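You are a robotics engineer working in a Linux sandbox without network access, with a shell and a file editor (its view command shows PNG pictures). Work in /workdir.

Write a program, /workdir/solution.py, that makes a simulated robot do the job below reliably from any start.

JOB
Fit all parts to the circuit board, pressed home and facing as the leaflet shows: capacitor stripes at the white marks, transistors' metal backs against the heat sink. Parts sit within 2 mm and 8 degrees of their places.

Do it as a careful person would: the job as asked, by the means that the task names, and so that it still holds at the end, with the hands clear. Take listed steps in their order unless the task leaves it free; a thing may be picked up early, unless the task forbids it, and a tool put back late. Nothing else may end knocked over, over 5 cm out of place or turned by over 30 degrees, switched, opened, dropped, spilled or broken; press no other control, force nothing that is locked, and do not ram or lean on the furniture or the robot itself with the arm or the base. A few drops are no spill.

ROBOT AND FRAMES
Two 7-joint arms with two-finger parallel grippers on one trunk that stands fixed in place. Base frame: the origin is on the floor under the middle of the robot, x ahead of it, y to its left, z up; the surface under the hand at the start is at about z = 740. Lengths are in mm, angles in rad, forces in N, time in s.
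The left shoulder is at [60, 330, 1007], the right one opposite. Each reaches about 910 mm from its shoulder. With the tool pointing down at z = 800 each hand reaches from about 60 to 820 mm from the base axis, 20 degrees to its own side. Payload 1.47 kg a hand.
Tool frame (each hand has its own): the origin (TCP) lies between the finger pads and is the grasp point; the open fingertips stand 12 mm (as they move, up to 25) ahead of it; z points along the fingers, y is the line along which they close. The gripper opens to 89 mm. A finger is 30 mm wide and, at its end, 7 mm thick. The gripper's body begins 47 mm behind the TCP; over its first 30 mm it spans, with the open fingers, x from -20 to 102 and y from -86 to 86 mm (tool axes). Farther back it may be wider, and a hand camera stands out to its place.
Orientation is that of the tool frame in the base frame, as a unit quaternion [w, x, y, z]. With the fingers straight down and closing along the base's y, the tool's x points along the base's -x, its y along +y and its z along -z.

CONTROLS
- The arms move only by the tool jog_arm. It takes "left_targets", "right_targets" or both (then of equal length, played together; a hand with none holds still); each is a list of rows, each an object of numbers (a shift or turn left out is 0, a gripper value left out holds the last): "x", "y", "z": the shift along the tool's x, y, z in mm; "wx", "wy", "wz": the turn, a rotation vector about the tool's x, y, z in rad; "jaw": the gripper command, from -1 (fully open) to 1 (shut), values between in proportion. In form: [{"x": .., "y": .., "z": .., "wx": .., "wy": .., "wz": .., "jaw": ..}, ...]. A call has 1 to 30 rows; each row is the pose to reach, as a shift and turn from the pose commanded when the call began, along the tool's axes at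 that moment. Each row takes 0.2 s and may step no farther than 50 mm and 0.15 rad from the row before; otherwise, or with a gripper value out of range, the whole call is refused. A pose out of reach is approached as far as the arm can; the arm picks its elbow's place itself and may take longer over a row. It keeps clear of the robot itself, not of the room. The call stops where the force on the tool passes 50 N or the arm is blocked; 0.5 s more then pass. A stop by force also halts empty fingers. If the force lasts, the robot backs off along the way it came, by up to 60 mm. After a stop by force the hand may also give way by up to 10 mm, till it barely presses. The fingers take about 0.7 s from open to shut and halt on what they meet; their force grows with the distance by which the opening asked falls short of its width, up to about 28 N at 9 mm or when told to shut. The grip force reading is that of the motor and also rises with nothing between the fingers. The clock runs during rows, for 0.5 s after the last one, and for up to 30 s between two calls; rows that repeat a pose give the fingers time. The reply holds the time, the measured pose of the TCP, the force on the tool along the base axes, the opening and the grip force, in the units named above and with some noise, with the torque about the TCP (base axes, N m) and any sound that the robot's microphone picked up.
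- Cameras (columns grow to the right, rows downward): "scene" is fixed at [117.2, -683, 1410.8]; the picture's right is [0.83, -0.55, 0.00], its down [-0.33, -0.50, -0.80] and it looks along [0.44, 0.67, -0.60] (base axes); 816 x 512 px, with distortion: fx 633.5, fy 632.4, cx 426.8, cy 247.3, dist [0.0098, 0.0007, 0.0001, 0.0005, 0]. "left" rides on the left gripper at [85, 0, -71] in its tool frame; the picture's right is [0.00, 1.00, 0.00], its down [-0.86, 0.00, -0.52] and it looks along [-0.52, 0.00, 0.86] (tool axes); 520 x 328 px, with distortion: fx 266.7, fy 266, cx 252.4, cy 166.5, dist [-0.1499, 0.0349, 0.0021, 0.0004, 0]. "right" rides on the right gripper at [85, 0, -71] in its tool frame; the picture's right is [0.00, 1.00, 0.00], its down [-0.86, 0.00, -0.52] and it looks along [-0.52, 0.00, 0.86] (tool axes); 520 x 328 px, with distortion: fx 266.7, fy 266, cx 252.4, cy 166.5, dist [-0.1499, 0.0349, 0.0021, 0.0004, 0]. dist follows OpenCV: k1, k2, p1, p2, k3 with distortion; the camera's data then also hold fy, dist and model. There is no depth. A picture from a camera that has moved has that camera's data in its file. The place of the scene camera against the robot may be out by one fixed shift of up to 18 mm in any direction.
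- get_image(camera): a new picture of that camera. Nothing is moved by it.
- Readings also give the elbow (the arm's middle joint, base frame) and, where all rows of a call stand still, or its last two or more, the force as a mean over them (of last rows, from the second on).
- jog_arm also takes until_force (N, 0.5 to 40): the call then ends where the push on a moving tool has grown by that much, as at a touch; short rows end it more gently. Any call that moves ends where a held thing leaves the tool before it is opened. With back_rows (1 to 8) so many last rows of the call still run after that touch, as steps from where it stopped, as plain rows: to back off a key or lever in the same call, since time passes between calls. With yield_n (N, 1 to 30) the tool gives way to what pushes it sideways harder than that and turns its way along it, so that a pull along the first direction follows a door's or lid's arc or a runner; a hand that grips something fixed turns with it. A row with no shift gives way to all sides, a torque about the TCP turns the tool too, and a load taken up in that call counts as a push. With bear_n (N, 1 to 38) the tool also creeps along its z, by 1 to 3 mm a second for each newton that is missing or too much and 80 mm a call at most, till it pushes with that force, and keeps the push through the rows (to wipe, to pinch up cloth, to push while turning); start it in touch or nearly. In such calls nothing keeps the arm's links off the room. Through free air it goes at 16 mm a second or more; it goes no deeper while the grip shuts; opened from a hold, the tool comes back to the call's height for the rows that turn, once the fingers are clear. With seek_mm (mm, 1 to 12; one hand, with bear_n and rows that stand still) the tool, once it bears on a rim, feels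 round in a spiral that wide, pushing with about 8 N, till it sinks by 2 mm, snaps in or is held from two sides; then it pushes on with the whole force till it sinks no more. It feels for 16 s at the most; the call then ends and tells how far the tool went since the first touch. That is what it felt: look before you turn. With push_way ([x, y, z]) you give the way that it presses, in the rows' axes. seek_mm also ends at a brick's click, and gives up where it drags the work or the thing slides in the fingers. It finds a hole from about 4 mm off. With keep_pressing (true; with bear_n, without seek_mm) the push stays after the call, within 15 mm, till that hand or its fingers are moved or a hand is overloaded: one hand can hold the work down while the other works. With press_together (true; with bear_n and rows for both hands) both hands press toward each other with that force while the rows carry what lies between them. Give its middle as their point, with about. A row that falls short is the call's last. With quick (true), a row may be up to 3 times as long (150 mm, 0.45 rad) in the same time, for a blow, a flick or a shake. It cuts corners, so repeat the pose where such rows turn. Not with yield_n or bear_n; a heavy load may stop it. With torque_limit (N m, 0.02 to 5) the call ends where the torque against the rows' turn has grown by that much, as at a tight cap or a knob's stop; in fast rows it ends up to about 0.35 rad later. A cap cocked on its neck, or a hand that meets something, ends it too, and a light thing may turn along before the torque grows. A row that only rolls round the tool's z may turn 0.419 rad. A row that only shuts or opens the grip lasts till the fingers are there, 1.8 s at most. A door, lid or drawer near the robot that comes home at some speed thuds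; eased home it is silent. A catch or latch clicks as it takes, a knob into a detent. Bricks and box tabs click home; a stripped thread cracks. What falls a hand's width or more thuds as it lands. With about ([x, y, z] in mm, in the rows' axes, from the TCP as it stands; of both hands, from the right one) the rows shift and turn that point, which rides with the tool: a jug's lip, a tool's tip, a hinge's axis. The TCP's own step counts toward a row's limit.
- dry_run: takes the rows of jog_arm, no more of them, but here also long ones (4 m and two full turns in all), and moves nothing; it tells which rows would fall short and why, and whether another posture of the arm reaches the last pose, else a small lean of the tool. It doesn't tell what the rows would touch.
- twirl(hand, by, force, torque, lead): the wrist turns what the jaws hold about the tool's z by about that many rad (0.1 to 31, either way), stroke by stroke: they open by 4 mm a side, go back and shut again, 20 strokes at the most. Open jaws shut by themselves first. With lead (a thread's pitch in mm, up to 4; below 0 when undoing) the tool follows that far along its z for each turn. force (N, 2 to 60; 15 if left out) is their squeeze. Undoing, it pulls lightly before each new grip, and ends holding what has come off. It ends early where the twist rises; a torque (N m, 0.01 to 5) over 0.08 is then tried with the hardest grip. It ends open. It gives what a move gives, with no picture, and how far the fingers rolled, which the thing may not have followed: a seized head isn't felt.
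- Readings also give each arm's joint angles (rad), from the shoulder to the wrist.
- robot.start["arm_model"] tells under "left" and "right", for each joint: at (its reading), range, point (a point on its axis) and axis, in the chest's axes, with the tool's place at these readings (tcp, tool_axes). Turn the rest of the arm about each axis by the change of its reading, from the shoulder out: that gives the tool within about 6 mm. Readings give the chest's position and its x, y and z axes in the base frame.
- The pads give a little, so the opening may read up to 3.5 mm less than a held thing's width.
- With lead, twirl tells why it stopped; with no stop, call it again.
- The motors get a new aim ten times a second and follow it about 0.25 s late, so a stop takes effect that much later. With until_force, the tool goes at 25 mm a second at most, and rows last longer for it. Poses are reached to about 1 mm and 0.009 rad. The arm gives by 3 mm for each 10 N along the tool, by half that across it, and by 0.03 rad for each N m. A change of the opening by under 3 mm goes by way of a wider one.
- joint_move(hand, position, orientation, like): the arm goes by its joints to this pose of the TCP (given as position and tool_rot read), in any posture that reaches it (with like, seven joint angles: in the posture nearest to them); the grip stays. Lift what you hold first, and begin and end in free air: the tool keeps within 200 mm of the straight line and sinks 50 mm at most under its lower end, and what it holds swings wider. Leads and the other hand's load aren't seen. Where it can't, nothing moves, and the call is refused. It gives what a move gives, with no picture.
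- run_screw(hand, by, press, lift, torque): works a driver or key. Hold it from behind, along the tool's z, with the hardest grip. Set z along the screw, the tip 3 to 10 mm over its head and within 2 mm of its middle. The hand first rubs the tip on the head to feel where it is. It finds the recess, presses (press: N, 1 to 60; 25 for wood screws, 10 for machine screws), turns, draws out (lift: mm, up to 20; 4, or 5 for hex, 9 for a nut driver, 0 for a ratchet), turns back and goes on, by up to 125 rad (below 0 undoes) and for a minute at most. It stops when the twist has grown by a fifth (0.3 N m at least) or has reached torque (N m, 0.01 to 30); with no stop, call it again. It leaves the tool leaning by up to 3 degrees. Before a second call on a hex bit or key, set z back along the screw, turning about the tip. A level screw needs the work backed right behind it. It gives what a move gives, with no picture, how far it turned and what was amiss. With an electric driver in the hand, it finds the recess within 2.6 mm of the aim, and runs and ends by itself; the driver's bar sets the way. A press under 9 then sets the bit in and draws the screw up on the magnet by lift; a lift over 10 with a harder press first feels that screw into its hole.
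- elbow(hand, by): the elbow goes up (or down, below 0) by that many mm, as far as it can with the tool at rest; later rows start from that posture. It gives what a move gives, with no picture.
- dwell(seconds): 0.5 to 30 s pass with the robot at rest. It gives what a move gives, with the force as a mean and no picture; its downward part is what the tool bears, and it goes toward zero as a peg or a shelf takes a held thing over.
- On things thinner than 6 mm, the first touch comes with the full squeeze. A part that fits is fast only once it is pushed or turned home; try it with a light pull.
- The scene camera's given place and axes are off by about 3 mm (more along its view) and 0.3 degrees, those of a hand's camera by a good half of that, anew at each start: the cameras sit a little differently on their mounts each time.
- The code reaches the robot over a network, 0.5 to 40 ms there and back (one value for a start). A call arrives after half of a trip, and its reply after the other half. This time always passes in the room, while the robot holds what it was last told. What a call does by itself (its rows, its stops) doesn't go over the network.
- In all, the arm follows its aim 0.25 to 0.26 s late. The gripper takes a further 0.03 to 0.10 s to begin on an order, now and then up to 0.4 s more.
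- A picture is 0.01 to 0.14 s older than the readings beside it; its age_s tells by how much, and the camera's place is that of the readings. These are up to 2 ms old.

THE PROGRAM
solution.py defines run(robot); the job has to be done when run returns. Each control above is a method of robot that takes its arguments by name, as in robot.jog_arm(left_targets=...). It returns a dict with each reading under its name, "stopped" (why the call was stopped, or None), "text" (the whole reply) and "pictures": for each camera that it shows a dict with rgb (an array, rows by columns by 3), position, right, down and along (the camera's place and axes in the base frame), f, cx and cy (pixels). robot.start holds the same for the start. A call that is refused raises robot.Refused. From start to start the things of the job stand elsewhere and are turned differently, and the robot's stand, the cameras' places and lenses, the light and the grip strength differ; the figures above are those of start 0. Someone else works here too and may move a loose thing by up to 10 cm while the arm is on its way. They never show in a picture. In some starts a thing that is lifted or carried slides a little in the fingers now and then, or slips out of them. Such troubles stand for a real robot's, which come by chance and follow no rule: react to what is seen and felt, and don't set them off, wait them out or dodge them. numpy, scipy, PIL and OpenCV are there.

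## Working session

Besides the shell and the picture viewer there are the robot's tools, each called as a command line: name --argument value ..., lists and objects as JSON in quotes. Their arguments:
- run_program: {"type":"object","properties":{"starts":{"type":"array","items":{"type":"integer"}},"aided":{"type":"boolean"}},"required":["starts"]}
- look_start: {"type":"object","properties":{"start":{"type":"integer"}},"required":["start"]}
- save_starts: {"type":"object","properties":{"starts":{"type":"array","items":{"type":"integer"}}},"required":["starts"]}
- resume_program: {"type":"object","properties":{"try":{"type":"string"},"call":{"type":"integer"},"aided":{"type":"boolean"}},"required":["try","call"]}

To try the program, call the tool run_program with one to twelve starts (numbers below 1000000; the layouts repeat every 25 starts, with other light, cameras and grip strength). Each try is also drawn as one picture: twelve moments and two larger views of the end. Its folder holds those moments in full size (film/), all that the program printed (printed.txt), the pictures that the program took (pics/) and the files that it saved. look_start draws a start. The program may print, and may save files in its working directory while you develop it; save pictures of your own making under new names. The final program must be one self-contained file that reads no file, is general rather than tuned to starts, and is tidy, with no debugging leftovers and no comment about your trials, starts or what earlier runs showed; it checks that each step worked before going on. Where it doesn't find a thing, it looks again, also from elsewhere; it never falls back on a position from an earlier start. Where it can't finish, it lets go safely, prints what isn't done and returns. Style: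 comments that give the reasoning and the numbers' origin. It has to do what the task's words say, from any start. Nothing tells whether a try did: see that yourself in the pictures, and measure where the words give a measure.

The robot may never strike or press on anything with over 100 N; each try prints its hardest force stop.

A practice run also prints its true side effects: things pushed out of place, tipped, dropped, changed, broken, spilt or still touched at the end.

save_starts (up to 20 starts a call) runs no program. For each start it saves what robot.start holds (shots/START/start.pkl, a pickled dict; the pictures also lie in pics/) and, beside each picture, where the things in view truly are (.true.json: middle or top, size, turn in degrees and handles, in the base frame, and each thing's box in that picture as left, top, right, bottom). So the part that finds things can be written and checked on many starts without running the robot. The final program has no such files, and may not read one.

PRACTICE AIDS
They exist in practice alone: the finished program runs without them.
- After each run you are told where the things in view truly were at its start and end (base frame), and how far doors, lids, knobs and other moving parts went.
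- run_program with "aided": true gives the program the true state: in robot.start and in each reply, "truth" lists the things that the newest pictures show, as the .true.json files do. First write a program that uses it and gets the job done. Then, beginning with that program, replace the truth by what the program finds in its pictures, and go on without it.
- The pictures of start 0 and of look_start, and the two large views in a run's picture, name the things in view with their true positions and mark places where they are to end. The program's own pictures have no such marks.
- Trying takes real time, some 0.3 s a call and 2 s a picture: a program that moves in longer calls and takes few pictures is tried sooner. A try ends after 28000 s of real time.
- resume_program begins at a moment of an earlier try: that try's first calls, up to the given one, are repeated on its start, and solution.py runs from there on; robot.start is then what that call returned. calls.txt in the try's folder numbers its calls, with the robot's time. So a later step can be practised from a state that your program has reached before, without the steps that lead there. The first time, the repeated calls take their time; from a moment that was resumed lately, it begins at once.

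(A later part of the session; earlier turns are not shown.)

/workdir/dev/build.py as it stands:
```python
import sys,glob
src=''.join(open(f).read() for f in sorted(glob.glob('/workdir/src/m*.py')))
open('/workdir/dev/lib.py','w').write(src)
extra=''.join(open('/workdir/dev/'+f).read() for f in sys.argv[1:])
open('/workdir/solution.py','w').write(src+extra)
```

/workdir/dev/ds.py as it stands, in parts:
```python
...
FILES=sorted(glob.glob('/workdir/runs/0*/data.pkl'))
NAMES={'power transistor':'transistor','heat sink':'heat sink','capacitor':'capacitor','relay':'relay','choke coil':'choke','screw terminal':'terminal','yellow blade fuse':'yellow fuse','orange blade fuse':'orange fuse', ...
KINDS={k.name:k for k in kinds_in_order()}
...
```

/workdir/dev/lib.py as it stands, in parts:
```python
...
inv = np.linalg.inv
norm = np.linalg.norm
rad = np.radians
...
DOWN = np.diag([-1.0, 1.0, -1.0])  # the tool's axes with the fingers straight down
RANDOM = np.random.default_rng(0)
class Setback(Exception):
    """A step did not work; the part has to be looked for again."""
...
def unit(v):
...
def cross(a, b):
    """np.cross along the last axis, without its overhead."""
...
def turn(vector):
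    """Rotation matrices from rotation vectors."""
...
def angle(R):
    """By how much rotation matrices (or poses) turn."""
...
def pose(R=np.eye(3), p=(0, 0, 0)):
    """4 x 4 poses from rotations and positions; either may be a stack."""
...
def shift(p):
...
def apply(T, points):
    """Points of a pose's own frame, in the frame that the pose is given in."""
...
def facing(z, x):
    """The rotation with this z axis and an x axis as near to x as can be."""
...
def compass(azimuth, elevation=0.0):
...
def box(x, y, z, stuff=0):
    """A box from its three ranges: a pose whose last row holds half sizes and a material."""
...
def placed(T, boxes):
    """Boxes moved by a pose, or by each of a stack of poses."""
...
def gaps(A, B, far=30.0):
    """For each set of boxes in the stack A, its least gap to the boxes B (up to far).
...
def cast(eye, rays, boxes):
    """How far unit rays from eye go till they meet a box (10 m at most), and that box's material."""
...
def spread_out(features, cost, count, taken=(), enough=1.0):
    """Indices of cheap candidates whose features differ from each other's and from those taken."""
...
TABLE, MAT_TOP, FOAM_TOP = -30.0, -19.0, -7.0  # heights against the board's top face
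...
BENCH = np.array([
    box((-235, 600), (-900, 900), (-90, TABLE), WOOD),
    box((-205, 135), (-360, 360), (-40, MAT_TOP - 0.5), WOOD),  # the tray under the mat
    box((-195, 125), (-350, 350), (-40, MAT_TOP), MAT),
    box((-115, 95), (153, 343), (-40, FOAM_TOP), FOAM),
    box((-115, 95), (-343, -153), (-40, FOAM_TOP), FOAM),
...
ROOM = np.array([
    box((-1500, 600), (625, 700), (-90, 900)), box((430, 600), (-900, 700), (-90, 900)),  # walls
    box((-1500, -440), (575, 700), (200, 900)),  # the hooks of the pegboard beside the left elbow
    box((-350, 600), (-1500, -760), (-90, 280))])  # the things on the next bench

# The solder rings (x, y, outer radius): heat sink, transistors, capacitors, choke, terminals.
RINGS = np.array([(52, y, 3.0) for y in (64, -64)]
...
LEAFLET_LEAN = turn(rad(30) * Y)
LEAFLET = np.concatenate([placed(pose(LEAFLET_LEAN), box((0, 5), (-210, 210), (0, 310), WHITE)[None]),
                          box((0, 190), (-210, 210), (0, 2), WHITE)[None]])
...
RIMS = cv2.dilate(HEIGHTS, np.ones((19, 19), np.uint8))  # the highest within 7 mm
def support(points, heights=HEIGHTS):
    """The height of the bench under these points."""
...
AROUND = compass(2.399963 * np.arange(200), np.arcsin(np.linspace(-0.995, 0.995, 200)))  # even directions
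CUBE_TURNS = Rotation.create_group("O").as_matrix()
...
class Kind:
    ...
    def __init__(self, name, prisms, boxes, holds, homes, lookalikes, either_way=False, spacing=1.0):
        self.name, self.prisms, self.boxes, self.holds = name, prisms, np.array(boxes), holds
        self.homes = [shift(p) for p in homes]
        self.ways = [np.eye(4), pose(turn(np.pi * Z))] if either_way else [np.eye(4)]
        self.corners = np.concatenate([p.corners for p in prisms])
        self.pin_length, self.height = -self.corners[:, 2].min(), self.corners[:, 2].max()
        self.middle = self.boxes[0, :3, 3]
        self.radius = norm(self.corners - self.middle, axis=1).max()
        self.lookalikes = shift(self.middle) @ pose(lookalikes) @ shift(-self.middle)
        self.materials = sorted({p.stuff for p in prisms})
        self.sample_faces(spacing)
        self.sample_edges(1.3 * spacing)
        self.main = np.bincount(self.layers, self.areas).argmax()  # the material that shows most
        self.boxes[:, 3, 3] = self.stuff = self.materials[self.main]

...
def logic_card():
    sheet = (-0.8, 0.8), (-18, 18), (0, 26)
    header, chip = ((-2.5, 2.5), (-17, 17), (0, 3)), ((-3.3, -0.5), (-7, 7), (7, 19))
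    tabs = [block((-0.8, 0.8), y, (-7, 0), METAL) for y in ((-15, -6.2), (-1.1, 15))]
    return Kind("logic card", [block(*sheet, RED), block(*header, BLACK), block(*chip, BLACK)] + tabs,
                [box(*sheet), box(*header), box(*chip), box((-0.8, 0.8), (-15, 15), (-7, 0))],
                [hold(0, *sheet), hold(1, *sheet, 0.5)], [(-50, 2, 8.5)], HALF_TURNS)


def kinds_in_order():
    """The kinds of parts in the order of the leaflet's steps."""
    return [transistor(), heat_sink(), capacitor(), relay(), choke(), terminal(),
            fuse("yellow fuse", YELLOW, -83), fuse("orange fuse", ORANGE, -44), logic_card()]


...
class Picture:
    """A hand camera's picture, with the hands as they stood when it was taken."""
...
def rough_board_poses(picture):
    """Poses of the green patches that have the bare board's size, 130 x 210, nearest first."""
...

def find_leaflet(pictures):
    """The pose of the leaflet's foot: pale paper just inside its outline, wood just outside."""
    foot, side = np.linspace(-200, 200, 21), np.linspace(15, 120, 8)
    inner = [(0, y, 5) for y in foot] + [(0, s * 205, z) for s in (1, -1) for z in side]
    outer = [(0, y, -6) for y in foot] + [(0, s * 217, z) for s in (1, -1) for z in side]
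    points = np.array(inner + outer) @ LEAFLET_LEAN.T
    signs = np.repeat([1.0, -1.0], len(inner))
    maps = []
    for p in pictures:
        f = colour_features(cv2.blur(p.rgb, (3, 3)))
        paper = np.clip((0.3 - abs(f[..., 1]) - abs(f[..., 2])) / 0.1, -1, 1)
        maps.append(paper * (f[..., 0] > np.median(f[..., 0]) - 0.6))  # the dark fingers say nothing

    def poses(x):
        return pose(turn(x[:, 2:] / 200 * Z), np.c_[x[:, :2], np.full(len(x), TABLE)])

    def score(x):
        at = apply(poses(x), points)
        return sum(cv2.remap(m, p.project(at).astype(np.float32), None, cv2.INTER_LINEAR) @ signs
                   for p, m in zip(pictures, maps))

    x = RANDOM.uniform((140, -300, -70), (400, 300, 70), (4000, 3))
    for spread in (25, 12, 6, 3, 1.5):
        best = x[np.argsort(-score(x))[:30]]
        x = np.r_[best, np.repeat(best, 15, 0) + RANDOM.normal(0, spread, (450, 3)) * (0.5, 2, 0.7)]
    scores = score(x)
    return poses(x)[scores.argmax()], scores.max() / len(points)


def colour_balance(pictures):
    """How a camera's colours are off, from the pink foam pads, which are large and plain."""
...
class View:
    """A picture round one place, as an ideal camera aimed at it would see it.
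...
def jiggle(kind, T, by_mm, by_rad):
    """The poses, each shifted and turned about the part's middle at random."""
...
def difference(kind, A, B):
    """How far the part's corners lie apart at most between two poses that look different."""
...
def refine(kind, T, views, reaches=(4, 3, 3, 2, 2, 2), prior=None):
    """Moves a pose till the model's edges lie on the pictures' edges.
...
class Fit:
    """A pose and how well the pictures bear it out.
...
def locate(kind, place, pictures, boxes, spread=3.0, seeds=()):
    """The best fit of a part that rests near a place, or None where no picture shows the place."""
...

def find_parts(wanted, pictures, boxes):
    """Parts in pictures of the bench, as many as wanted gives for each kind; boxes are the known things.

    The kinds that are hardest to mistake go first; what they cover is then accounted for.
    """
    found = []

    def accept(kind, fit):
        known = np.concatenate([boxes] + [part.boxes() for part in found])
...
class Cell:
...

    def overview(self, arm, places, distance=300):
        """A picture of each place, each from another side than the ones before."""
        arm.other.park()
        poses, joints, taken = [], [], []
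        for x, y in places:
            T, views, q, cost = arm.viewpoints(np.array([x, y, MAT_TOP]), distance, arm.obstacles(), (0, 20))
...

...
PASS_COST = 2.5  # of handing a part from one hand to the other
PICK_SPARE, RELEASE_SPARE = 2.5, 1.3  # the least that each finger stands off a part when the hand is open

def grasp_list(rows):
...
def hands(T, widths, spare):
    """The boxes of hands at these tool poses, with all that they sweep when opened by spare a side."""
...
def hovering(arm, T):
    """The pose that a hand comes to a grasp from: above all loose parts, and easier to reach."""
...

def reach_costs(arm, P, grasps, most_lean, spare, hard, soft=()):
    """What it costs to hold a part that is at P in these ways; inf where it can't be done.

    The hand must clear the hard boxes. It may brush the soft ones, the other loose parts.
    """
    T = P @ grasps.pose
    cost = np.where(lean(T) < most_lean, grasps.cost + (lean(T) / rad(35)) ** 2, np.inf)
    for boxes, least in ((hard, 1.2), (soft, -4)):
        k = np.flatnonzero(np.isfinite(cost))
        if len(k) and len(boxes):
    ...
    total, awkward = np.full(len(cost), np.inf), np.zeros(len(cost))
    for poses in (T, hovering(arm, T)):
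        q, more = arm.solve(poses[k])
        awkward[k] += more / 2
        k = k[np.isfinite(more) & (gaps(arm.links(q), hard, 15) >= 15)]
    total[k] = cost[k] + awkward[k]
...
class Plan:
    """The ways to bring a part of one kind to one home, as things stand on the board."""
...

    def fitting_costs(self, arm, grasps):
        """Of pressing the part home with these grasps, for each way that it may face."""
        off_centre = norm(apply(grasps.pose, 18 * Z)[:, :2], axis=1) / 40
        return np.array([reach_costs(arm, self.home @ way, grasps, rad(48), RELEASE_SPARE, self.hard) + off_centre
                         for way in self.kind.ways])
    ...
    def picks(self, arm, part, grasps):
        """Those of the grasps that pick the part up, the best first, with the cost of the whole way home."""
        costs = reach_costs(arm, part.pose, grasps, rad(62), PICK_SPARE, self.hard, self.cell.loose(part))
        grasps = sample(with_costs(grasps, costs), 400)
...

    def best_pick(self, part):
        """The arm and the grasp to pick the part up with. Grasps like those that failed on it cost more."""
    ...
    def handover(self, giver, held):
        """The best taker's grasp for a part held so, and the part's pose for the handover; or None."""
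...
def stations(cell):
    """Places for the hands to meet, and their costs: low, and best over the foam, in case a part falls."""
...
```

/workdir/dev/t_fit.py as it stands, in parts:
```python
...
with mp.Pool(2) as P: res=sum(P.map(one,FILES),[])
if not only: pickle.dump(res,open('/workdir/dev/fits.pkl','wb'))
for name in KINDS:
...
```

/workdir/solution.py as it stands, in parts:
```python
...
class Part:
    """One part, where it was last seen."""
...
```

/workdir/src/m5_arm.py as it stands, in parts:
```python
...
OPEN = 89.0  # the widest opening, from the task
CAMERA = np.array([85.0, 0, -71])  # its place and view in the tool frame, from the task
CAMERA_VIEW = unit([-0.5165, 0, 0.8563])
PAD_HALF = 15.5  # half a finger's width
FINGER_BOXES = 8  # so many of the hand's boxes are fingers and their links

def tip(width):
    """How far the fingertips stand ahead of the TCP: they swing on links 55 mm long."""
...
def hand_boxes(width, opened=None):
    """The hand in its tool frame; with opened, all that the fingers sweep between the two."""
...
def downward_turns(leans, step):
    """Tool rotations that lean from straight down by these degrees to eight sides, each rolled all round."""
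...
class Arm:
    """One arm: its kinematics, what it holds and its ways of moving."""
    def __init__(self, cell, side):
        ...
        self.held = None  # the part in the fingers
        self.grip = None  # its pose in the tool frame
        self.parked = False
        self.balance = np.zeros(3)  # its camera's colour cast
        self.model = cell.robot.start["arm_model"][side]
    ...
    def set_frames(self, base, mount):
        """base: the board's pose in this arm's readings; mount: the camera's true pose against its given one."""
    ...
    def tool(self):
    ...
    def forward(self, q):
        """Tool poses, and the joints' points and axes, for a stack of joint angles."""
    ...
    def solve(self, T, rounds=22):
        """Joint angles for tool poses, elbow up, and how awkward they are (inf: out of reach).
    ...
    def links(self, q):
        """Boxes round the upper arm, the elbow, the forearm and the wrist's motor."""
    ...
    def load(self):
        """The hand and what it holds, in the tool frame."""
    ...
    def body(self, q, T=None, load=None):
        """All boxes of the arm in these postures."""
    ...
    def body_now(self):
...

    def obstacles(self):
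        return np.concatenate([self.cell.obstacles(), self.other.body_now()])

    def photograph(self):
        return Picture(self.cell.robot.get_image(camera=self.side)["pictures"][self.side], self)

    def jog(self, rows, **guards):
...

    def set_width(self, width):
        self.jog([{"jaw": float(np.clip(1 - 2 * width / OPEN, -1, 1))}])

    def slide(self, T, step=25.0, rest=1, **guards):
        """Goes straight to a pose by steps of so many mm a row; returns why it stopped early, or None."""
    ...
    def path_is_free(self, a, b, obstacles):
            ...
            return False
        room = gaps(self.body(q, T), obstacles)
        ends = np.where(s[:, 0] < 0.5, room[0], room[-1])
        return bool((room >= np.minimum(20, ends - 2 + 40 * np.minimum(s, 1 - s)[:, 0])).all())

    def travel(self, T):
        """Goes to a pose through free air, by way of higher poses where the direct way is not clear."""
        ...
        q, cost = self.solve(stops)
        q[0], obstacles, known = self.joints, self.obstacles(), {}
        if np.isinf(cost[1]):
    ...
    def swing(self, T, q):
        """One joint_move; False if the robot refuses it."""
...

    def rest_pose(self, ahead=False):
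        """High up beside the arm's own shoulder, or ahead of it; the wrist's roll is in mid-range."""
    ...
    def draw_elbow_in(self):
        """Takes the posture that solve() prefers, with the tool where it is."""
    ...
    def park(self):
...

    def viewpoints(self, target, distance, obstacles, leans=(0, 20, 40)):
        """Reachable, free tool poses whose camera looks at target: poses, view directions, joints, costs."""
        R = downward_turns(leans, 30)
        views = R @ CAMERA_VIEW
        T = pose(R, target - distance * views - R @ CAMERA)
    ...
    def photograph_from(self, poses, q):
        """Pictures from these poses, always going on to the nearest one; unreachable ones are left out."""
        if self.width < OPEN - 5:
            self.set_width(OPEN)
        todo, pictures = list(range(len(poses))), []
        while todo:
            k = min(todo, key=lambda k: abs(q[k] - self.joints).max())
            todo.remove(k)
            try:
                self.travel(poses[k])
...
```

```bash
cd /workdir; export OMP_NUM_THREADS=1 OPENBLAS_NUM_THREADS=1
cat > src/m6_cell.py <<'E'


# ---------------------------------------------------------------- the workplace

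class Cell:
    """The robot, and all that is known about the things on the bench."""

    def __init__(self, robot):
        self.robot, self.readings = robot, robot.start
        self.left, self.right = self.arms = [Arm(self, "left"), Arm(self, "right")]
        self.left.other, self.right.other = self.right, self.left
        self.kinds, self.parts = kinds_in_order(), []
        self.bench = self.leaflet = np.zeros((0, 4, 4))
        # Where the hands don't go for lack of knowledge: at first, low over the bench and into its far half.
        self.unexplored = np.array([box((200, 1200), (-900, 900), (-90, 60)), box((660, 1200), (-900, 900), (0, 260))])

    def command(self, name, **arguments):
        self.readings = getattr(self.robot, name)(**arguments)
        return self.readings

    def fixed(self):
        """The bench, the leaflet and the scene camera."""
        camera = apply(inv(self.right.base), self.robot.start["pictures"]["scene"]["position"])
        return np.concatenate([self.bench, self.leaflet, box(*(camera[:, None] + [-40, 40]))[None]])

    def things(self, but=None):
        """The boxes of all that stands on the bench."""
        held = [arm.held for arm in self.arms]
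        return np.concatenate([self.fixed()] + [p.boxes() for p in self.parts if p is not but and p not in held])

    def obstacles(self):
        return np.concatenate([self.things(), self.unexplored])

    def loose(self, but):
        return np.concatenate([np.zeros((0, 4, 4))] + [p.boxes() for p in self.parts if not p.fitted and p is not but])

    def nearer_arm(self, point):
        return min(self.arms, key=lambda arm: norm(point - arm.shoulder))

    def find_board(self):
        """Looks from above till the board shows, and takes its frame for both arms."""
        for arm in self.arms:
            arm.draw_elbow_in()
        for x, y, lean in ((420, 0, -12), (420, -150, 0), (420, 150, 0), (330, 0, -25), (520, 0, -20)):
            arm = self.left if y > 0 else self.right
            # The camera is on the robot's side of the hand, so that it looks down and ahead.
            T = pose(turn(-rad(lean) * Y) @ DOWN, (x, y, 320))
            for picture in arm.photograph_from([T], arm.solve(T[None])[0]):
                for board in rough_board_poses(picture)[:1]:
                    for a in self.arms:
                        a.set_frames(a.base @ board, a.mount)
                    self.bench = np.concatenate([BENCH, ROOM])
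                    # The leaflet stands somewhere behind the tray.
                    behind = placed(shift((170, 0, TABLE)) @ pose(LEAFLET_LEAN), box((0, 200), (-630, 630), (0, 310))[None])
                    self.unexplored = np.concatenate([LOOSE_LAYER, behind])
                    return arm
        raise Setback("the circuit board was not found")

    def calibrate(self, arm):
        """Five views of the board with the wrist turned far apart fix the camera's place on the hand."""
        pictures, taken = [], []
        for count in (5, 3, 3):
            T, views, q, cost = arm.viewpoints(np.zeros(3), 215, (0, 15, 30))
            features = np.c_[T[:, :3, 0], 1.5 * views]
            k = spread_out(features, cost - 3 * views[:, 2] ** 2, count, taken, 2.0)
            taken += list(features[k])
            pictures += arm.photograph_from(T[k], q[k])
            if calibrate(arm, pictures) >= 4:
                return pictures
        raise Setback(f"the {arm.side} camera could not be calibrated on the board")

    def overview(self, arm, scatter=0.0):
        """Pictures of the arm's half of the bench, each from another side than its neighbours."""
        poses, joints, taken = [], [], []
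        for x, y in ((-130, 70), (-130, 230), (-120, 400), (20, 420), (-10, 300), (0, 170), (150, 70), (160, 230), (150, 390)):
            place = np.array([x, arm.sign * y, MAT_TOP]) + RANDOM.normal(0, scatter, 3) * (1, 1, 0)
            T, views, q, cost = arm.viewpoints(place, 250, (0, 20))
            for k in spread_out(views, cost - 3 * views[:, 2] ** 2 + RANDOM.normal(0, scatter / 60, len(T)), 1, taken[-2:], 0.6):
                poses.append(T[k])
                joints.append(q[k])
                taken.append(views[k])
        return arm.photograph_from(poses, joints)

    def survey(self):
        """Finds the board, the leaflet and the parts."""
        first, pictures = self.find_board(), []
        for arm in (first, first.other):
            pictures += self.calibrate(arm)[::3]
            own = self.overview(arm)
            arm.balance = colour_balance(own)
            pictures += own
        T, sureness = find_leaflet(pictures)
        if sureness > 0.5:
            self.leaflet, self.unexplored = placed(T, LEAFLET), LOOSE_LAYER
        self.search(pictures)

    def search(self, pictures):
        """Looks in these pictures for the parts whose places are not known."""
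        wanted = {kind: len(kind.homes) - sum(p.kind is kind for p in self.parts) for kind in self.kinds}
        self.parts += find_parts(wanted, pictures, self.things())

    def loose_parts(self, kind):
        """The parts of a kind that are still to be fitted; if none is known, the whole bench is searched."""
        for attempt in range(4):
            parts = [p for p in self.parts if p.kind is kind and not p.fitted]
            if parts:
                return parts
            if attempt == 1:  # it may have been taken for something else
                self.parts = [p for p in self.parts if p.fitted]
            if attempt < 3:
                self.search(self.overview(self.left, 35) + self.overview(self.right, 35))
        return []

    def close_pictures(self, place, radius, count=3):
        """Pictures of a place from different sides, as close as the open hand can safely come."""
        arm, pictures = self.nearer_arm(place), []
        for arm, distance in itertools.product((arm, arm.other), 165 + 0.65 * radius + np.array([0, 50])):
            T, views, q, cost = arm.viewpoints(place, distance)
            others = self.things()
            others = others[norm(others[:, :3, 3] - place, axis=1) > 0.6 * radius]
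            # Views that something stands in the way of cost more.
            cost += [3 * np.mean(cast(eye, unit(place + 8 * AROUND[100::20] - eye), others)[0] < distance - radius)
                     for eye in apply(T, CAMERA)]
            k = spread_out(views, cost + RANDOM.normal(0, 0.3, len(T)), count - len(pictures))
            pictures += arm.photograph_from(T[k], q[k])
            if len(pictures) == count:
                break
        return pictures

    def look_at(self, part):
        """Measures a loose part and its neighbours from close by. What is no longer there is forgotten."""
        pictures = self.close_pictures(part.middle, part.kind.radius)
        near = [p for p in self.parts if not p.fitted and p is not part
                and norm(p.middle - part.middle) < p.kind.radius + part.kind.radius + 30]
        for p in near + [part]:
            fit = locate(p.kind, p.middle, pictures, self.things(but=p), seeds=[p.pose])
            if fit and fit.quality > 0.8:
                p.pose = fit.pose
            elif p is part:
                self.parts.remove(p)
        self.search(pictures)
        if part not in self.parts:
            raise Setback("it is not where it was seen")
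E
cat > src/m8_job.py <<'E'


# ---------------------------------------------------------------- handling a part

TOUCH = 8.0  # N: a move that should meet nothing ends at this push
PRESS = 20.0  # N: for pressing a part home


def widest_spare(T, width, boxes, choices):
    """The widest of these openings (a side) that leaves the hand at T a gap of 1 mm; else the last."""
    room = [gaps(hands(T[None], np.array([width]), spare), boxes, 1)[0] for spare in choices]
    return next((spare for spare, gap in zip(choices, room) if gap >= 1), choices[-1])


def aim(arm, kind, P, boxes):
    """A part's pose, shifted to where the hand that is about to take it sees it."""
    view = View(arm.photograph(), apply(P, kind.middle), kind.radius + 15, boxes)
    T, views = refine(kind, P, [view], (6, 5, 4, 3, 2, 2), lambda T: 20 * (T - P)[:3, :3].ravel() * kind.radius)
    fit = Fit(kind, T, views)
    if fit.colour < -0.3:
        raise Setback("it is no longer there")
    return T if fit.quality > 0.7 and difference(kind, T, P) < 4 else P


def close_on(arm, T, width):
    """Takes the open fingers along their length to T and shuts them on something so wide."""
    for goal, step in ((T @ shift(-22 * Z), 12), (T, 5)):
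        if arm.slide(goal, step, until_force=TOUCH) and norm((arm.tool - T)[:3, 3]) > 2.5:
            raise Setback("the fingers met something on their way")
    arm.set_width(0)
    if not width - 7 < arm.width < width + 4:
        raise Setback("the fingers did not close on it as they should")


def let_go(arm, spare):
    """Opens the fingers by spare a side and draws them back along their length."""
    arm.set_width(arm.width + GIVE + 2 * spare)
    if arm.held:
        arm.held.pose, arm.held = arm.tool @ arm.grip, None
    arm.slide(arm.tool @ shift(-60 * Z), 12, until_force=2 * TOUCH)


def pick_up(arm, part, grasp):
    cell, others = arm.cell, arm.cell.things(but=part)
    arm.other.park()
    T = part.pose @ grasp.pose
    arm.set_width(grasp.width + 2 * widest_spare(T, grasp.width, others, (7, 5, 3.5, PICK_SPARE)))
    arm.travel(hovering(arm, T))
    part.pose = aim(arm, part.kind, part.pose, others)
    T = part.pose @ grasp.pose
    part.failed_grasps.append(grasp.pose)  # this matters only if it has to be picked up again
    try:
        close_on(arm, T, grasp.width)
    except Setback:
        let_go(arm, PICK_SPARE)
        raise
    arm.held, arm.grip, arm.held_width = part, inv(arm.tool) @ part.pose, arm.width
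    # Straight up at first: the pins may be in the foam.
    for goal, step in ((shift(16 * Z) @ T, 5), (shift(25 * Z) @ hovering(arm, T), 20)):
        if arm.slide(goal, step) or arm.lost_hold():
            raise Setback("it could not be lifted")


def showing_poses(holder):
    """Three tool poses, rolled far apart, that show the held part to the other hand's camera, and that hand's pose.

    The fingers point down and toward the camera, which looks a little into their tips, with the bench behind.
    """
    viewer, cell, kind = holder.other, holder.cell, holder.held.kind
    middle, obstacles = apply(holder.grip, kind.middle), cell.obstacles()
    places, place_costs = stations(cell)
    axes = compass(rad(RANDOM.uniform(-40, 40, 60) - 90 * holder.sign), -rad(RANDOM.uniform(25, 55, 60)))
    k = RANDOM.integers(len(places), size=60)
    T = pose(facing(axes, Z), places[k] - axes * middle[2])
    q, cost = holder.solve(T)
    # All that the hand and its load sweep as the wrist rolls.
    swept = placed(pose(turn(rad(np.arange(0, 360, 30))[:, None] * Z)), holder.load()).reshape(-1, 4, 4)
    cost += place_costs[k] + np.where(gaps(holder.body(q, T, swept), obstacles) > 22, 0, np.inf)
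    R = downward_turns((20, 35, 50, 65), 30)
    views = R @ CAMERA_VIEW
    for i in np.argsort(cost)[:min(8, np.isfinite(cost).sum())]:
        slant = np.arccos(views @ axes[i])
        j = np.flatnonzero(abs(slant - rad(105)) < rad(20))
        V = pose(R[j], places[k[i]] - (135 + kind.radius + norm(middle[:2])) * views[j] - R[j] @ CAMERA)
        p, more = viewer.solve(V)
        room = gaps(viewer.body(p, V, hand_boxes(OPEN)), np.concatenate([obstacles, holder.body(q[i:i + 1], T[i:i + 1], swept)[0]]))
        more += 3 * abs(slant[j] - rad(105)) + 3 * views[j, 2] + np.where(room > 18, 0, np.inf)
        if np.isfinite(more).any():
            V = V[more.argmin()]
            # The fingers hide the tool's y sides; its own camera sees the x side.
            toward = pose(facing(axes[i], apply(V, CAMERA) - places[k[i]]), T[i, :3, 3])
            return toward @ pose(turn(rad([20, 140, 215])[:, None] * Z)), V
    raise Setback("there is no room to look at it in the fingers")


def fit_in_hand(kind, grip, width, views):
    """Fits a part that is between the pads, at about grip, when they are so far apart."""
    outer = kind.points[kind.few]

    def doubt(G):
        # Some of it is between the pads, and touches both.
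        x, y, z = np.moveaxis(apply(G, outer), -1, 0)
        between = (abs(x) < PAD_HALF) & (z < tip(width))
        miss = sum(abs(np.where(between, s * y, -15).max(1) - width / 2) for s in (1, -1))
        return 0.03 * np.maximum(miss - 3, 0)

    def prior(G):
        # Pads that are on flat faces hold them square and in the middle.
        axis, size, bulk, _ = max(kind.holds, key=lambda h: abs(G[1, :3] @ h[0]))
        skew = cross(axis, G[1, :3])
        if norm(skew) > 0.25 or abs(size - width) > 3:
            return np.zeros(4)
        return np.r_[150 * skew * (1, 1, not kind.round), 4 * apply(G, bulk[:3, 3])[1]]

    # It may have swung round the closing axis, or been mistaken for one of its lookalikes.
    starts = np.repeat(np.r_[[grip] * len(kind.lookalikes), grip @ kind.lookalikes], 200 // len(kind.lookalikes), 0)
    swings = pose(turn(RANDOM.normal(0, 0.35, (len(starts), 1)) * Y))
    pads = shift((tip(width) - 6) * Z)
    starts = np.r_[[grip] * 4, jiggle(kind, starts, 2, 0.08), jiggle(kind, pads @ swings @ inv(pads) @ starts, 3, 0.2)]
    return best_fit(kind, starts, views, doubt, prior)


def inspect(holder):
    """Measures how the part sits in the fingers."""
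    viewer, kind, things = holder.other, holder.held.kind, holder.cell.things()

    def view(arm):
        return View(arm.photograph(), apply(holder.tool @ holder.grip, kind.middle), 1.3 * kind.radius + 18,
                    things, holder.tool, other_arm=arm is viewer)

    viewer.park()
    poses, V = showing_poses(holder)
    poses = poses[np.argsort(holder.solve(poses)[0][:, 6] * (1 if holder.joints[6] < 0 else -1))]
    holder.travel(poses[0])
    views = [view(holder)]
    viewer.set_width(OPEN)
    viewer.travel(V)
    views.append(view(viewer))
    for T in poses[1:]:
        holder.roll_to(T)
        views.append(view(viewer))
    viewer.park()
    fit = fit_in_hand(kind, holder.grip, holder.width + GIVE, views)
    if fit.quality < 0.5 or holder.lost_hold():
        raise Setback("it is not in the fingers")
    holder.grip = fit.pose


def hand_over(giver, grasp, P):
    """Passes the part to the other hand, which takes it by grasp while it is at P."""
    taker, part = giver.other, giver.held
    giver.travel(P @ inv(giver.grip))
    spare = widest_spare(grasp.pose, grasp.width, placed(inv(giver.grip), hand_boxes(giver.width)), (7, 5, 4))
    taker.set_width(grasp.width + 2 * spare)
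    taker.travel(P @ grasp.pose @ shift(-60 * Z))
    P = aim(taker, part.kind, giver.tool @ giver.grip, giver.cell.things())
    try:
        close_on(taker, P @ grasp.pose, grasp.width)
    except Setback:
        let_go(taker, 4)
        taker.park()
        raise
    grip, width = inv(taker.tool) @ P, taker.width
    let_go(giver, 4)
    taker.held, taker.grip, taker.held_width = part, grip, width
    giver.park()


def press_home(arm, goal):
    """Sets the pins over their holes and presses; True if the part went all the way in."""
    T, kind = goal @ inv(arm.grip), arm.held.kind

    def height():
        return (arm.tool @ arm.grip)[2, 3] - goal[2, 3]

    arm.travel(shift(ABOVE * Z) @ T)
    # Long moves end up to 1 mm off, so a short one follows.
    for above, step in ((kind.pin_length + 6, 12), (kind.pin_length + 2.5, 4)):
        arm.slide(shift(above * Z) @ T, step, until_force=TOUCH)
    if height() < kind.pin_length + 4:
        arm.slide(shift(-10 * Z) @ T, 3, until_force=PRESS)
        if height() > 2 and not arm.lost_hold():
            arm.jog([{}] * 2, bear_n=PRESS, seek_mm=3, push_way=(-arm.tool[2, :3]).tolist())
    if arm.lost_hold():
        raise Setback("it slipped out of the fingers")
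    if abs(height()) < 1.5:
        return True
    arm.slide(shift(ABOVE * Z) @ T, 12)
    return False


def lay_down(arm):
    """Lays the held part down at a free place within easy reach, the hand as upright as its faces allow."""
    cell, kind = arm.cell, arm.held.kind
    up = CUBE_TURNS[(CUBE_TURNS @ inv(arm.grip)[:3, 2])[:, 2].argmin()]
    R = turn(RANDOM.uniform(0, 2 * np.pi, (400, 1)) * Z) @ up
    places = RANDOM.uniform((-150, -320, 0), (70, 320, 0), (400, 3))
    P = pose(R, places - R @ kind.middle)
    corners = apply(P, kind.corners)
    floor = support(corners, RIMS).max(1)
    P[:, 2, 3] += floor - corners[..., 2].min(1)
    T = P @ inv(arm.grip)
    T[:, 2, 3] += np.maximum(0, 2 - gaps(placed(T, hand_boxes(arm.width + 12)), BENCH))
    others = np.concatenate([cell.things(but=arm.held)[len(BENCH):], BENCH[5:]])
    cost = (np.maximum(arm.solve(T)[1], arm.solve(hovering(arm, T))[1]) + (floor - support(corners).min(1)) / 2
            - gaps(placed(T, arm.load()), others, 45) / 8 + (floor != FOAM_TOP))
    T = T[cost.argmin()]
    arm.other.park()
    arm.travel(shift(ABOVE * Z) @ T)
    arm.slide(shift(-3 * Z) @ T, 8, until_force=3)
    let_go(arm, 5)


def fit_part(cell, plan, part):
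    """Brings one part home, by as many handovers as it takes."""
    cell.look_at(part)
    arm, grasp = plan.best_pick(part)
    pick_up(arm, part, grasp)
    for _ in range(6):
        inspect(arm)
        held = grasp_list([(inv(arm.grip), arm.width + GIVE, 0)])
        costs = plan.fitting_costs(arm, held, least=0)[:, 0]
        passing = plan.handover(arm, held) if costs.min() > 3 else None
        if passing and passing[0].cost < costs.min():
            hand_over(arm, *passing)
            arm = arm.other
        elif np.isinf(costs.min()):
            break
        elif press_home(arm, plan.home @ part.kind.ways[costs.argmin()]):
            let_go(arm, widest_spare(arm.tool, arm.width + GIVE, plan.hard, (4, 2.5, RELEASE_SPARE)))
            part.home = plan.home
            return
    raise Setback("it can't be brought home as it is held")


def check_fitted(cell, part):
    pictures = cell.close_pictures(part.middle, part.kind.radius)
    fit = locate(part.kind, part.middle, pictures, cell.things(but=part), seeds=[part.home])
    part.pose = part.home


def recover(cell):
    """After a setback: nothing stays in the fingers, and the hands are clear."""
    for arm in cell.arms:
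        if arm.held and arm.lost_hold():
            cell.parts.remove(arm.held)
            arm.held = None
        elif arm.held:
            lay_down(arm)


def fill(cell, kind, home):
    """Fits a part of this kind to its home; returns why it couldn't be done, or None."""
    plan, reason = Plan(cell, kind, home), "it was not found"
    for _ in range(6):
        parts = cell.loose_parts(kind)
        if not parts:
            break
        part = min(parts, key=lambda p: len(p.failed_grasps) - gaps(p.boxes()[None], cell.loose(p), 15)[0] / 20)
        try:
            fit_part(cell, plan, part)
            check_fitted(cell, part)
            return None
        except Setback as setback:
            reason = str(setback)
            recover(cell)
    return reason


def run(robot):
    cell = Cell(robot)
    cell.survey()
    for kind in cell.kinds:
        for home in kind.homes:
            reason = fill(cell, kind, home)
            if reason:
                print(f"Not fitted: the {kind.name}; {reason}.")
    for arm in cell.arms:
        arm.park()
E
python3 - <<'E'
def sub(f,*pairs):
    s=open(f).read()
    for a,b in zip(pairs[::2],pairs[1::2]):
        assert a in s,(f,a)
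        s=s.replace(a,b)
    open(f,'w').write(s)
sub('src/m1_bench.py','''# The solder rings''','''LOOSE_LAYER = box((-235, 300), (-560, 560), (TABLE, 22))[None]  # where a part may be that has not been seen

# The solder rings''')
sub('src/m2_parts.py','''        self.homes = [shift(p) for p in homes]
''','''        self.homes = [shift(p) for p in homes]
        self.round = len(holds) > 6  # the pads may take it from any side
''')
sub('src/m5_arm.py','''        self.grip = None  # its pose in the tool frame
''','''        self.grip = None  # its pose in the tool frame
        self.held_width = 0.0  # the opening read when it was taken
''','''FINGER_BOXES = 8''','''GIVE = 1.0  # by so much the opening reads less than what is held
FINGER_BOXES = 8''','''    def photograph(self):''','''    def lost_hold(self):
        return self.width < 0.5 * self.held_width - 0.3

    def photograph(self):''','''    def rest_pose(''','''    def roll_to(self, T):
        """Turns the wrist alone, the way that its range allows."""
        q, D = self.joints, inv(self.tool) @ T
        now, _, axes = self.forward(q[None])
        by = np.arctan2(D[1, 0], D[0, 0]) * np.sign(axes[0, 6] @ now[0, :3, 2])
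        q[6] = np.clip((q[6] + by + np.pi) % (2 * np.pi) - np.pi, -2.9, 2.9)
        if not self.swing(self.tool @ inv(now[0]) @ self.forward(q[None])[0][0], q):
            raise Setback("the wrist could not be turned")

    def rest_pose(''','''    def viewpoints(self, target, distance, obstacles, leans=(0, 20, 40)):
        """Reachable, free tool poses whose camera looks at target: poses, view directions, joints, costs."""
        R = downward_turns(leans, 30)
''','''    def viewpoints(self, target, distance, leans=(0, 20, 40)):
        """Reachable, free tool poses whose camera looks at target: poses, view directions, joints, costs."""
        R, obstacles = downward_turns(leans, 30), self.cell.obstacles()
''','''        if self.width < OPEN - 5:
            self.set_width(OPEN)
        todo, pictures = list(range(len(poses))), []
''','''        todo, pictures = list(range(len(poses))), []
        if todo:
            self.other.park()
            self.set_width(OPEN)
''','''    def set_width(self, width):
        self.jog(''','''    def set_width(self, width):
        if width < OPEN or self.width < OPEN - 3:
            self.jog(''','''        return np.concatenate([self.cell.obstacles(), self.other.body_now()])''','''        return np.concatenate([self.cell.obstacles(), self.other.body_now()])''',
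'''        room = gaps(self.body(q, T), obstacles)
        ends = np.where(s[:, 0] < 0.5, room[0], room[-1])
        return bool((room >= np.minimum(20, ends - 2 + 40 * np.minimum(s, 1 - s)[:, 0])).all())''',
'''        body = self.body(q, T)
        for boxes in obstacles:  # it keeps 20 mm away, or draws away where an end of the path is nearer
            room = gaps(body, boxes)
            ends = np.where(s[:, 0] < 0.5, room[0], room[-1])
            if (room < np.minimum(20, ends - 2 + 40 * np.minimum(s, 1 - s)[:, 0])).any():
                return False
        return True''',
'''    def obstacles(self):
        return np.concatenate([self.cell.obstacles(), self.other.body_now()])

''','',
'''        q[0], obstacles, known = self.joints, self.obstacles(), {}''','''        q[0], obstacles, known = self.joints, (self.cell.things(), self.cell.unexplored, self.other.body_now()), {}''',
'''        self.parked = False
        return self.cell.command("jog_arm",''','''        self.parked &= all(set(row) == {"jaw"} for row in rows)
        return self.cell.command("jog_arm",''')
sub('src/m7_plan.py','''def reach_costs(arm, P, grasps, most_lean, spare, hard, soft=()):
    """What it costs to hold a part that is at P in these ways; inf where it can't be done.

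    The hand must clear the hard boxes. It may brush the soft ones, the other loose parts.
    """
    T = P @ grasps.pose
    cost = np.where(lean(T) < most_lean, grasps.cost + (lean(T) / rad(35)) ** 2, np.inf)
    for boxes, least in ((hard, 1.2), (soft, -4)):
''','''def reach_costs(arm, P, grasps, picking, obstacles):
    """What it costs to pick up or to fit a part at P with these grasps; inf where it can't be done.

    obstacles: sets of boxes, each with the least gap that the open hand must leave to it.
    """
    T = P @ grasps.pose
    most_lean, spare, before = (62, PICK_SPARE, hovering(arm, T)) if picking else (48, RELEASE_SPARE, shift(ABOVE * Z) @ T)
    cost = np.where(lean(T) < rad(most_lean), grasps.cost + (lean(T) / rad(35)) ** 2, np.inf)
    for boxes, least in obstacles:
''','for poses in (T, hovering(arm, T)):','for poses in (T, before):','gaps(arm.links(q), hard, 15)','gaps(arm.links(q), obstacles[0][0], 15)',
'def fitting_costs(self, arm, grasps):','def fitting_costs(self, arm, grasps, least=1.2):',
'grasps, rad(48), RELEASE_SPARE, self.hard)','grasps, False, [(self.hard, least)])',
'''        costs = reach_costs(arm, part.pose, grasps, rad(62), PICK_SPARE, self.hard, self.cell.loose(part))''',
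'''        # The fingers may brush other loose parts aside.
        costs = reach_costs(arm, part.pose, grasps, True, [(self.hard, 1.2), (self.cell.loose(part), -4)])''',
'''PICK_SPARE, RELEASE''','''ABOVE = 52.0  # so high over its home, a part's pins clear the heat sink, the tallest part
PICK_SPARE, RELEASE''')
E
cat > dev/x_dev.py <<'E'


# ===== development logging =====
import pickle,time,traceback,os,sys
np.set_printoptions(suppress=True,precision=2,linewidth=200)
NAMES={'power transistor':'transistor','heat sink':'heat sink','capacitor':'capacitor','relay':'relay','choke coil':'choke','screw terminal':'terminal','yellow blade fuse':'yellow fuse','orange blade fuse':'orange fuse','logic card':'logic card'}
class D: log=None; truth=[]; n=0; cell=None; fits=[]; pics=[]; depth=0; t0=time.time(); setbacks=[]; stage=[]; counts={}
def L(*a): print(f"{D.cell.readings['time_s']:6.0f}",' '*len(D.stage),*a,file=D.log,flush=True)
def terr(kind,T):
    c=(kind.corners.max(0)+kind.corners.min(0))/2; b=D.cell.right.base[:3,3]
    b0=np.r_[np.round((b[:2]-[45,11])/50)*50+[45,11],770.]
    ts=[t for t in D.truth if NAMES.get(t['name'])==kind.name]
    if not ts: return ''
    t=min(ts,key=lambda t:norm(apply(T,c)+b0-t['centre'])); best=None
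    for W in kind.ways:
        R=(T@W)[:3,:3]@turn(-np.pi/2*Z)
        e=(np.degrees(np.arctan2(R[1,0],R[0,0]))-t['yaw']+180)%360-180,np.degrees(np.arccos(np.clip(R[2,2],-1,1)))-t['tilt']
        if best is None or abs(e[0])<abs(best[0]): best=e
    return f"ERR{(apply(T,c)+b0-t['centre']).round(1)} yaw{best[0]:.0f} tilt{best[1]:.0f}({t['tilt']})"
def fs(f): return f"q{f.quality:.2f} c{f.colour:.2f}{f.colours.round(1)} o{f.outline:.2f} lead{min(9999,getattr(f,'lead',0)):.0f}"
def dp(kind,A,B): return f"d{(apply(A,kind.middle)-apply(B,kind.middle)).round(1)} {np.degrees(angle(inv(A)@B)):.1f}deg"
def wrap(owner,name,before=None,after=None):
    g=globals(); f=getattr(owner,name) if owner else g[name]
    def w(*a,**k):
        if before: L(name,before(*a,**k))
        D.stage.append(name); D.counts[name]=D.counts.get(name,0)+1
        try: r=f(*a,**k)
        except Setback as e:
            if not hasattr(e,'seen'): e.seen=1; L('SETBACK',e); D.setbacks.append(f"{D.now}@{D.cell.readings['time_s']:.0f} {name}: {e}")
            raise
        finally: D.stage.pop()
        if after:
            s=after(r,*a,**k)
            if s: L('=',name,s)
        return r
    setattr(owner,name,w) if owner else g.__setitem__(name,w)
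D.now='survey'
def _fill(cell,kind,home): D.now=f"{kind.name}{[id(h) for h in kind.homes].index(id(home))+1}"; return f"######## {D.now} cpu {time.process_time():.0f} real {time.time()-D.t0:.0f}"
def gdesc(g): return f"w{g.width:.1f} cost{g.cost:.1f} z{g.pose[:3,2].round(1)} y{g.pose[:3,1].round(1)} tip{apply(g.pose,tip(g.width)*Z).round(1)}"
wrap(None,'fill',_fill)
wrap(Cell,'survey'); wrap(Cell,'look_at',lambda c,p:f"{p.kind.name} {p.middle.round()} z{p.pose[:3,2]}")
wrap(Cell,'loose_parts'); wrap(Plan,'best_pick'); wrap(Cell,'overview',lambda c,a,*s:a.side)
wrap(None,'find_leaflet',None,lambda r,p:f"{r[0][:3,3].round()} {r[1]:.2f}")
wrap(None,'find_parts',None,lambda r,w,p,b:'; '.join(f"{x.kind.name} {x.middle.round()} q{x.fit.quality:.1f} {terr(x.kind,x.pose)}" for x in r)+(' MISSING '+str([k.name for k in w if w[k]>sum(x.kind is k for x in r)]) if sum(w.values())>len(r) else ''))
wrap(None,'locate',None,lambda r,k,*a,**kw:None if 'find_parts' in D.stage else 'none' if r is None else f"{k.name} {fs(r)} {dp(k,r.pose,kw['seeds'][0])} {terr(k,r.pose)}")
wrap(None,'pick_up',lambda a,p,g:f"{a.side} {gdesc(g)} lean{np.degrees(lean(p.pose@g.pose)):.0f}")
wrap(None,'aim',None,lambda r,a,k,P,b:f"{dp(k,r,P)} {fs(D.lastfit)} {terr(k,r)}")
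wrap(None,'close_on',None,lambda r,a,T,w:f"width {a.width} of {w} off {(inv(T)@a.tool)[:3,3].round(1)}")
wrap(None,'inspect',lambda a:a.side,lambda r,a:terr(a.held.kind,a.tool@a.grip))
wrap(None,'fit_in_hand',None,lambda r,k,g,w,v:f"{fs(r)} {dp(k,r.pose,g)} w{w:.1f} y{r.pose[1,:3]}")
wrap(None,'hand_over',lambda a,g,P:f"from {a.side} {gdesc(g)} at {P[:3,3].round()}")
wrap(None,'press_home',lambda a,g:f"{a.side} lean{np.degrees(lean(g@inv(a.grip))):.0f}",lambda r,a,g:f"{r} {(inv(g)@a.tool@a.grip)[:3,3].round(1)} {np.degrees(angle(inv(g)@a.tool@a.grip)):.1f}deg")
for n in ('let_go','lay_down','recover','check_fitted'): wrap(None,n,lambda *a,**k:'')
_F=Fit.__init__
def _fi(s,*a): _F(s,*a); D.lastfit=s
Fit.__init__=_fi
_V=View.__init__
def _vi(s,picture,*a,**k): _V(s,picture,*a,**k); s.made=(picture.n,a,k)
View.__init__=_vi
_B=best_fit
def best_fit(kind,T,views,*a,**k):
    r=_B(kind,T,views,*a,**k)
    if 'find_parts' not in D.stage:
        with open('fits.pkl','ab') as f: pickle.dump(dict(kind=kind.name,now=D.now,stage=list(D.stage),t=D.cell.readings['time_s'],seed=T[0],views=[v.made for v in views],pose=r.pose,text=fs(r),widths=[a.width for a in D.cell.arms],truth=D.truth),f)
    return r
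def _photo(self):
    r=D.cell.robot.get_image(camera=self.side); D.n+=1; p=Picture(r['pictures'][self.side],self); p.n=D.n
    old=[t for t in D.truth if not any(u['name']==t['name'] and (norm(np.subtract(u['centre'],t['centre']))<12) for u in r.get('truth',[]))]
    D.truth=(old if D.now=='survey' else [])+list(r.get('truth',[]))
    with open('pics.pkl','ab') as f: pickle.dump(dict(n=D.n,side=self.side,shot={k:v for k,v in p.shot.items() if k!='rgb'},hands=p.hands,tool=self.tool,base=self.base,mount=self.mount,balance=self.balance,stage=list(D.stage),now=D.now,truth=r.get('truth',[])),f)
    return p
Arm.photograph=_photo
_C=Cell.command
def _cmd(self,name,**k):
    try: r=_C(self,name,**k)
    except self.robot.Refused as e: L('REFUSED',name,str(e)[:170]); raise
    D.n+=1; s='left' if 'left_targets' in k or k.get('hand')=='left' else 'right'
    heard=[l for l in r['text'].split('\n') if 'heard' in l]
    if r['stopped'] or heard or D.stage[-1:]==['press_home'] or 'bear_n' in k:
        a=getattr(self,s); L(f"#{D.n}",name,s,'F',r[s+'_force'],'w',a.width,(a.tool@a.grip)[:3,3].round(1) if a.held else a.tool[:3,3].round(1),*heard,str(r['stopped'] or '').replace('the force on the tool changed by as much as was asked; the commanded pose now lies on the row\'s line, as far along as the tool got','FORCE')[:260])
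    return r
Cell.command=_cmd
_I=Cell.__init__
def _ci(s,robot): _I(s,robot); D.cell=s
Cell.__init__=_ci
_run=run
def run(robot):
    D.log=open('log.txt','w')
    try: _run(robot)
    except Exception: print(traceback.format_exc()[-900:]); print(traceback.format_exc(),file=D.log,flush=True)
    import resource
    print('sim',round(D.cell.readings['time_s']),'real',round(time.time()-D.t0),'cpu',round(time.process_time()),'MB',resource.getrusage(0).ru_maxrss//1024,'calls',D.n,'insp',D.counts.get('inspect'),'|',' | '.join(D.setbacks)[:900])
E
python3 dev/build.py x_dev.py; python3 -c "import solution"; python3 -m pyflakes dev/lib.py 2>&1 | head
```

```text
python3.13: No module named pyflakes
```

```bash
cd /workdir; python3 - <<'E'
s=open('dev/x_dev.py').read()
s=s.replace('''def _fill(cell,kind,home): D.now=''','''def save_state(cell,tag):
    st=cell.robot.start
    with open('states.pkl','ab') as f: pickle.dump(dict(tag=tag,n=D.n,arms={a.side:(a.base,a.mount,a.balance,a.parked) for a in cell.arms},leaflet=cell.leaflet,unexplored=cell.unexplored,
        parts=[(p.kind.name,p.pose,p.home) for p in cell.parts],start={'arm_model':st['arm_model'],'chest axes':st['chest axes'],'chest position':st['chest position'],'pictures':{'scene':{'position':st['pictures']['scene']['position']}}},readings={k:v for k,v in cell.readings.items() if k not in('pictures','truth','arm_model')}),f)
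def _fill(cell,kind,home):
    r=_fill2(cell,kind,home); save_state(cell,D.now); return r+f" call {D.n}"
def _fill2(cell,kind,home): D.now=''')
s=s.replace('''_run=run
''','''_run=run
STATE=None
def resumed(robot):
    import base64
    S=pickle.loads(base64.b64decode(STATE)); robot.start={**S['readings'],**S['start']}; D.n=S['n']
    def survey(cell):
        K={k.name:k for k in cell.kinds}; cell.bench=np.r_[BENCH,ROOM]; cell.leaflet=S['leaflet']; cell.unexplored=S['unexplored']
        for a in cell.arms: b,m,a.balance,a.parked=S['arms'][a.side]; a.set_frames(b,m)
        for name,T,home in S['parts']:
            p=Part(K[name],T); cell.parts.append(p)
            if home is not None: p.home=[h for h in K[name].homes if np.allclose(h,home)][0]
    Cell.survey=survey
    global fill; f=fill; left=[STOP_AFTER]
    def fill(cell,kind,home):
        if any(p.home is home for p in cell.parts) or left[0]<=0: return None
        left[0]-=1; return f(cell,kind,home)
''').replace('''    try: _run(robot)''','''    if STATE: resumed(robot)
    try: _run(robot)''')
open('dev/x_dev.py','w').write(s)
open('dev/res.py','w').write('''import sys,pickle,base64,os,glob
# res.py TRY tag [count]: builds solution.py for resume_program
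def items(f):
    with open(f,'rb') as h:
        while True:
            try: yield pickle.load(h)
            except EOFError: return
if __name__=='__main__':
    S=[s for s in items(f'/workdir/runs/{sys.argv[1]}/states.pkl') if s['tag']==sys.argv[2]][0]
    os.system('python3 /workdir/dev/build.py x_dev.py')
    open('/workdir/solution.py','a').write(f"STATE={base64.b64encode(pickle.dumps(S))!r}\\nSTOP_AFTER={int(sys.argv[3]) if len(sys.argv)>3 else 99}\\n")
    print('call',S['n'])
''')
E
python3 dev/build.py x_dev.py; python3 -c "import solution"
```

```text
(no output)
```

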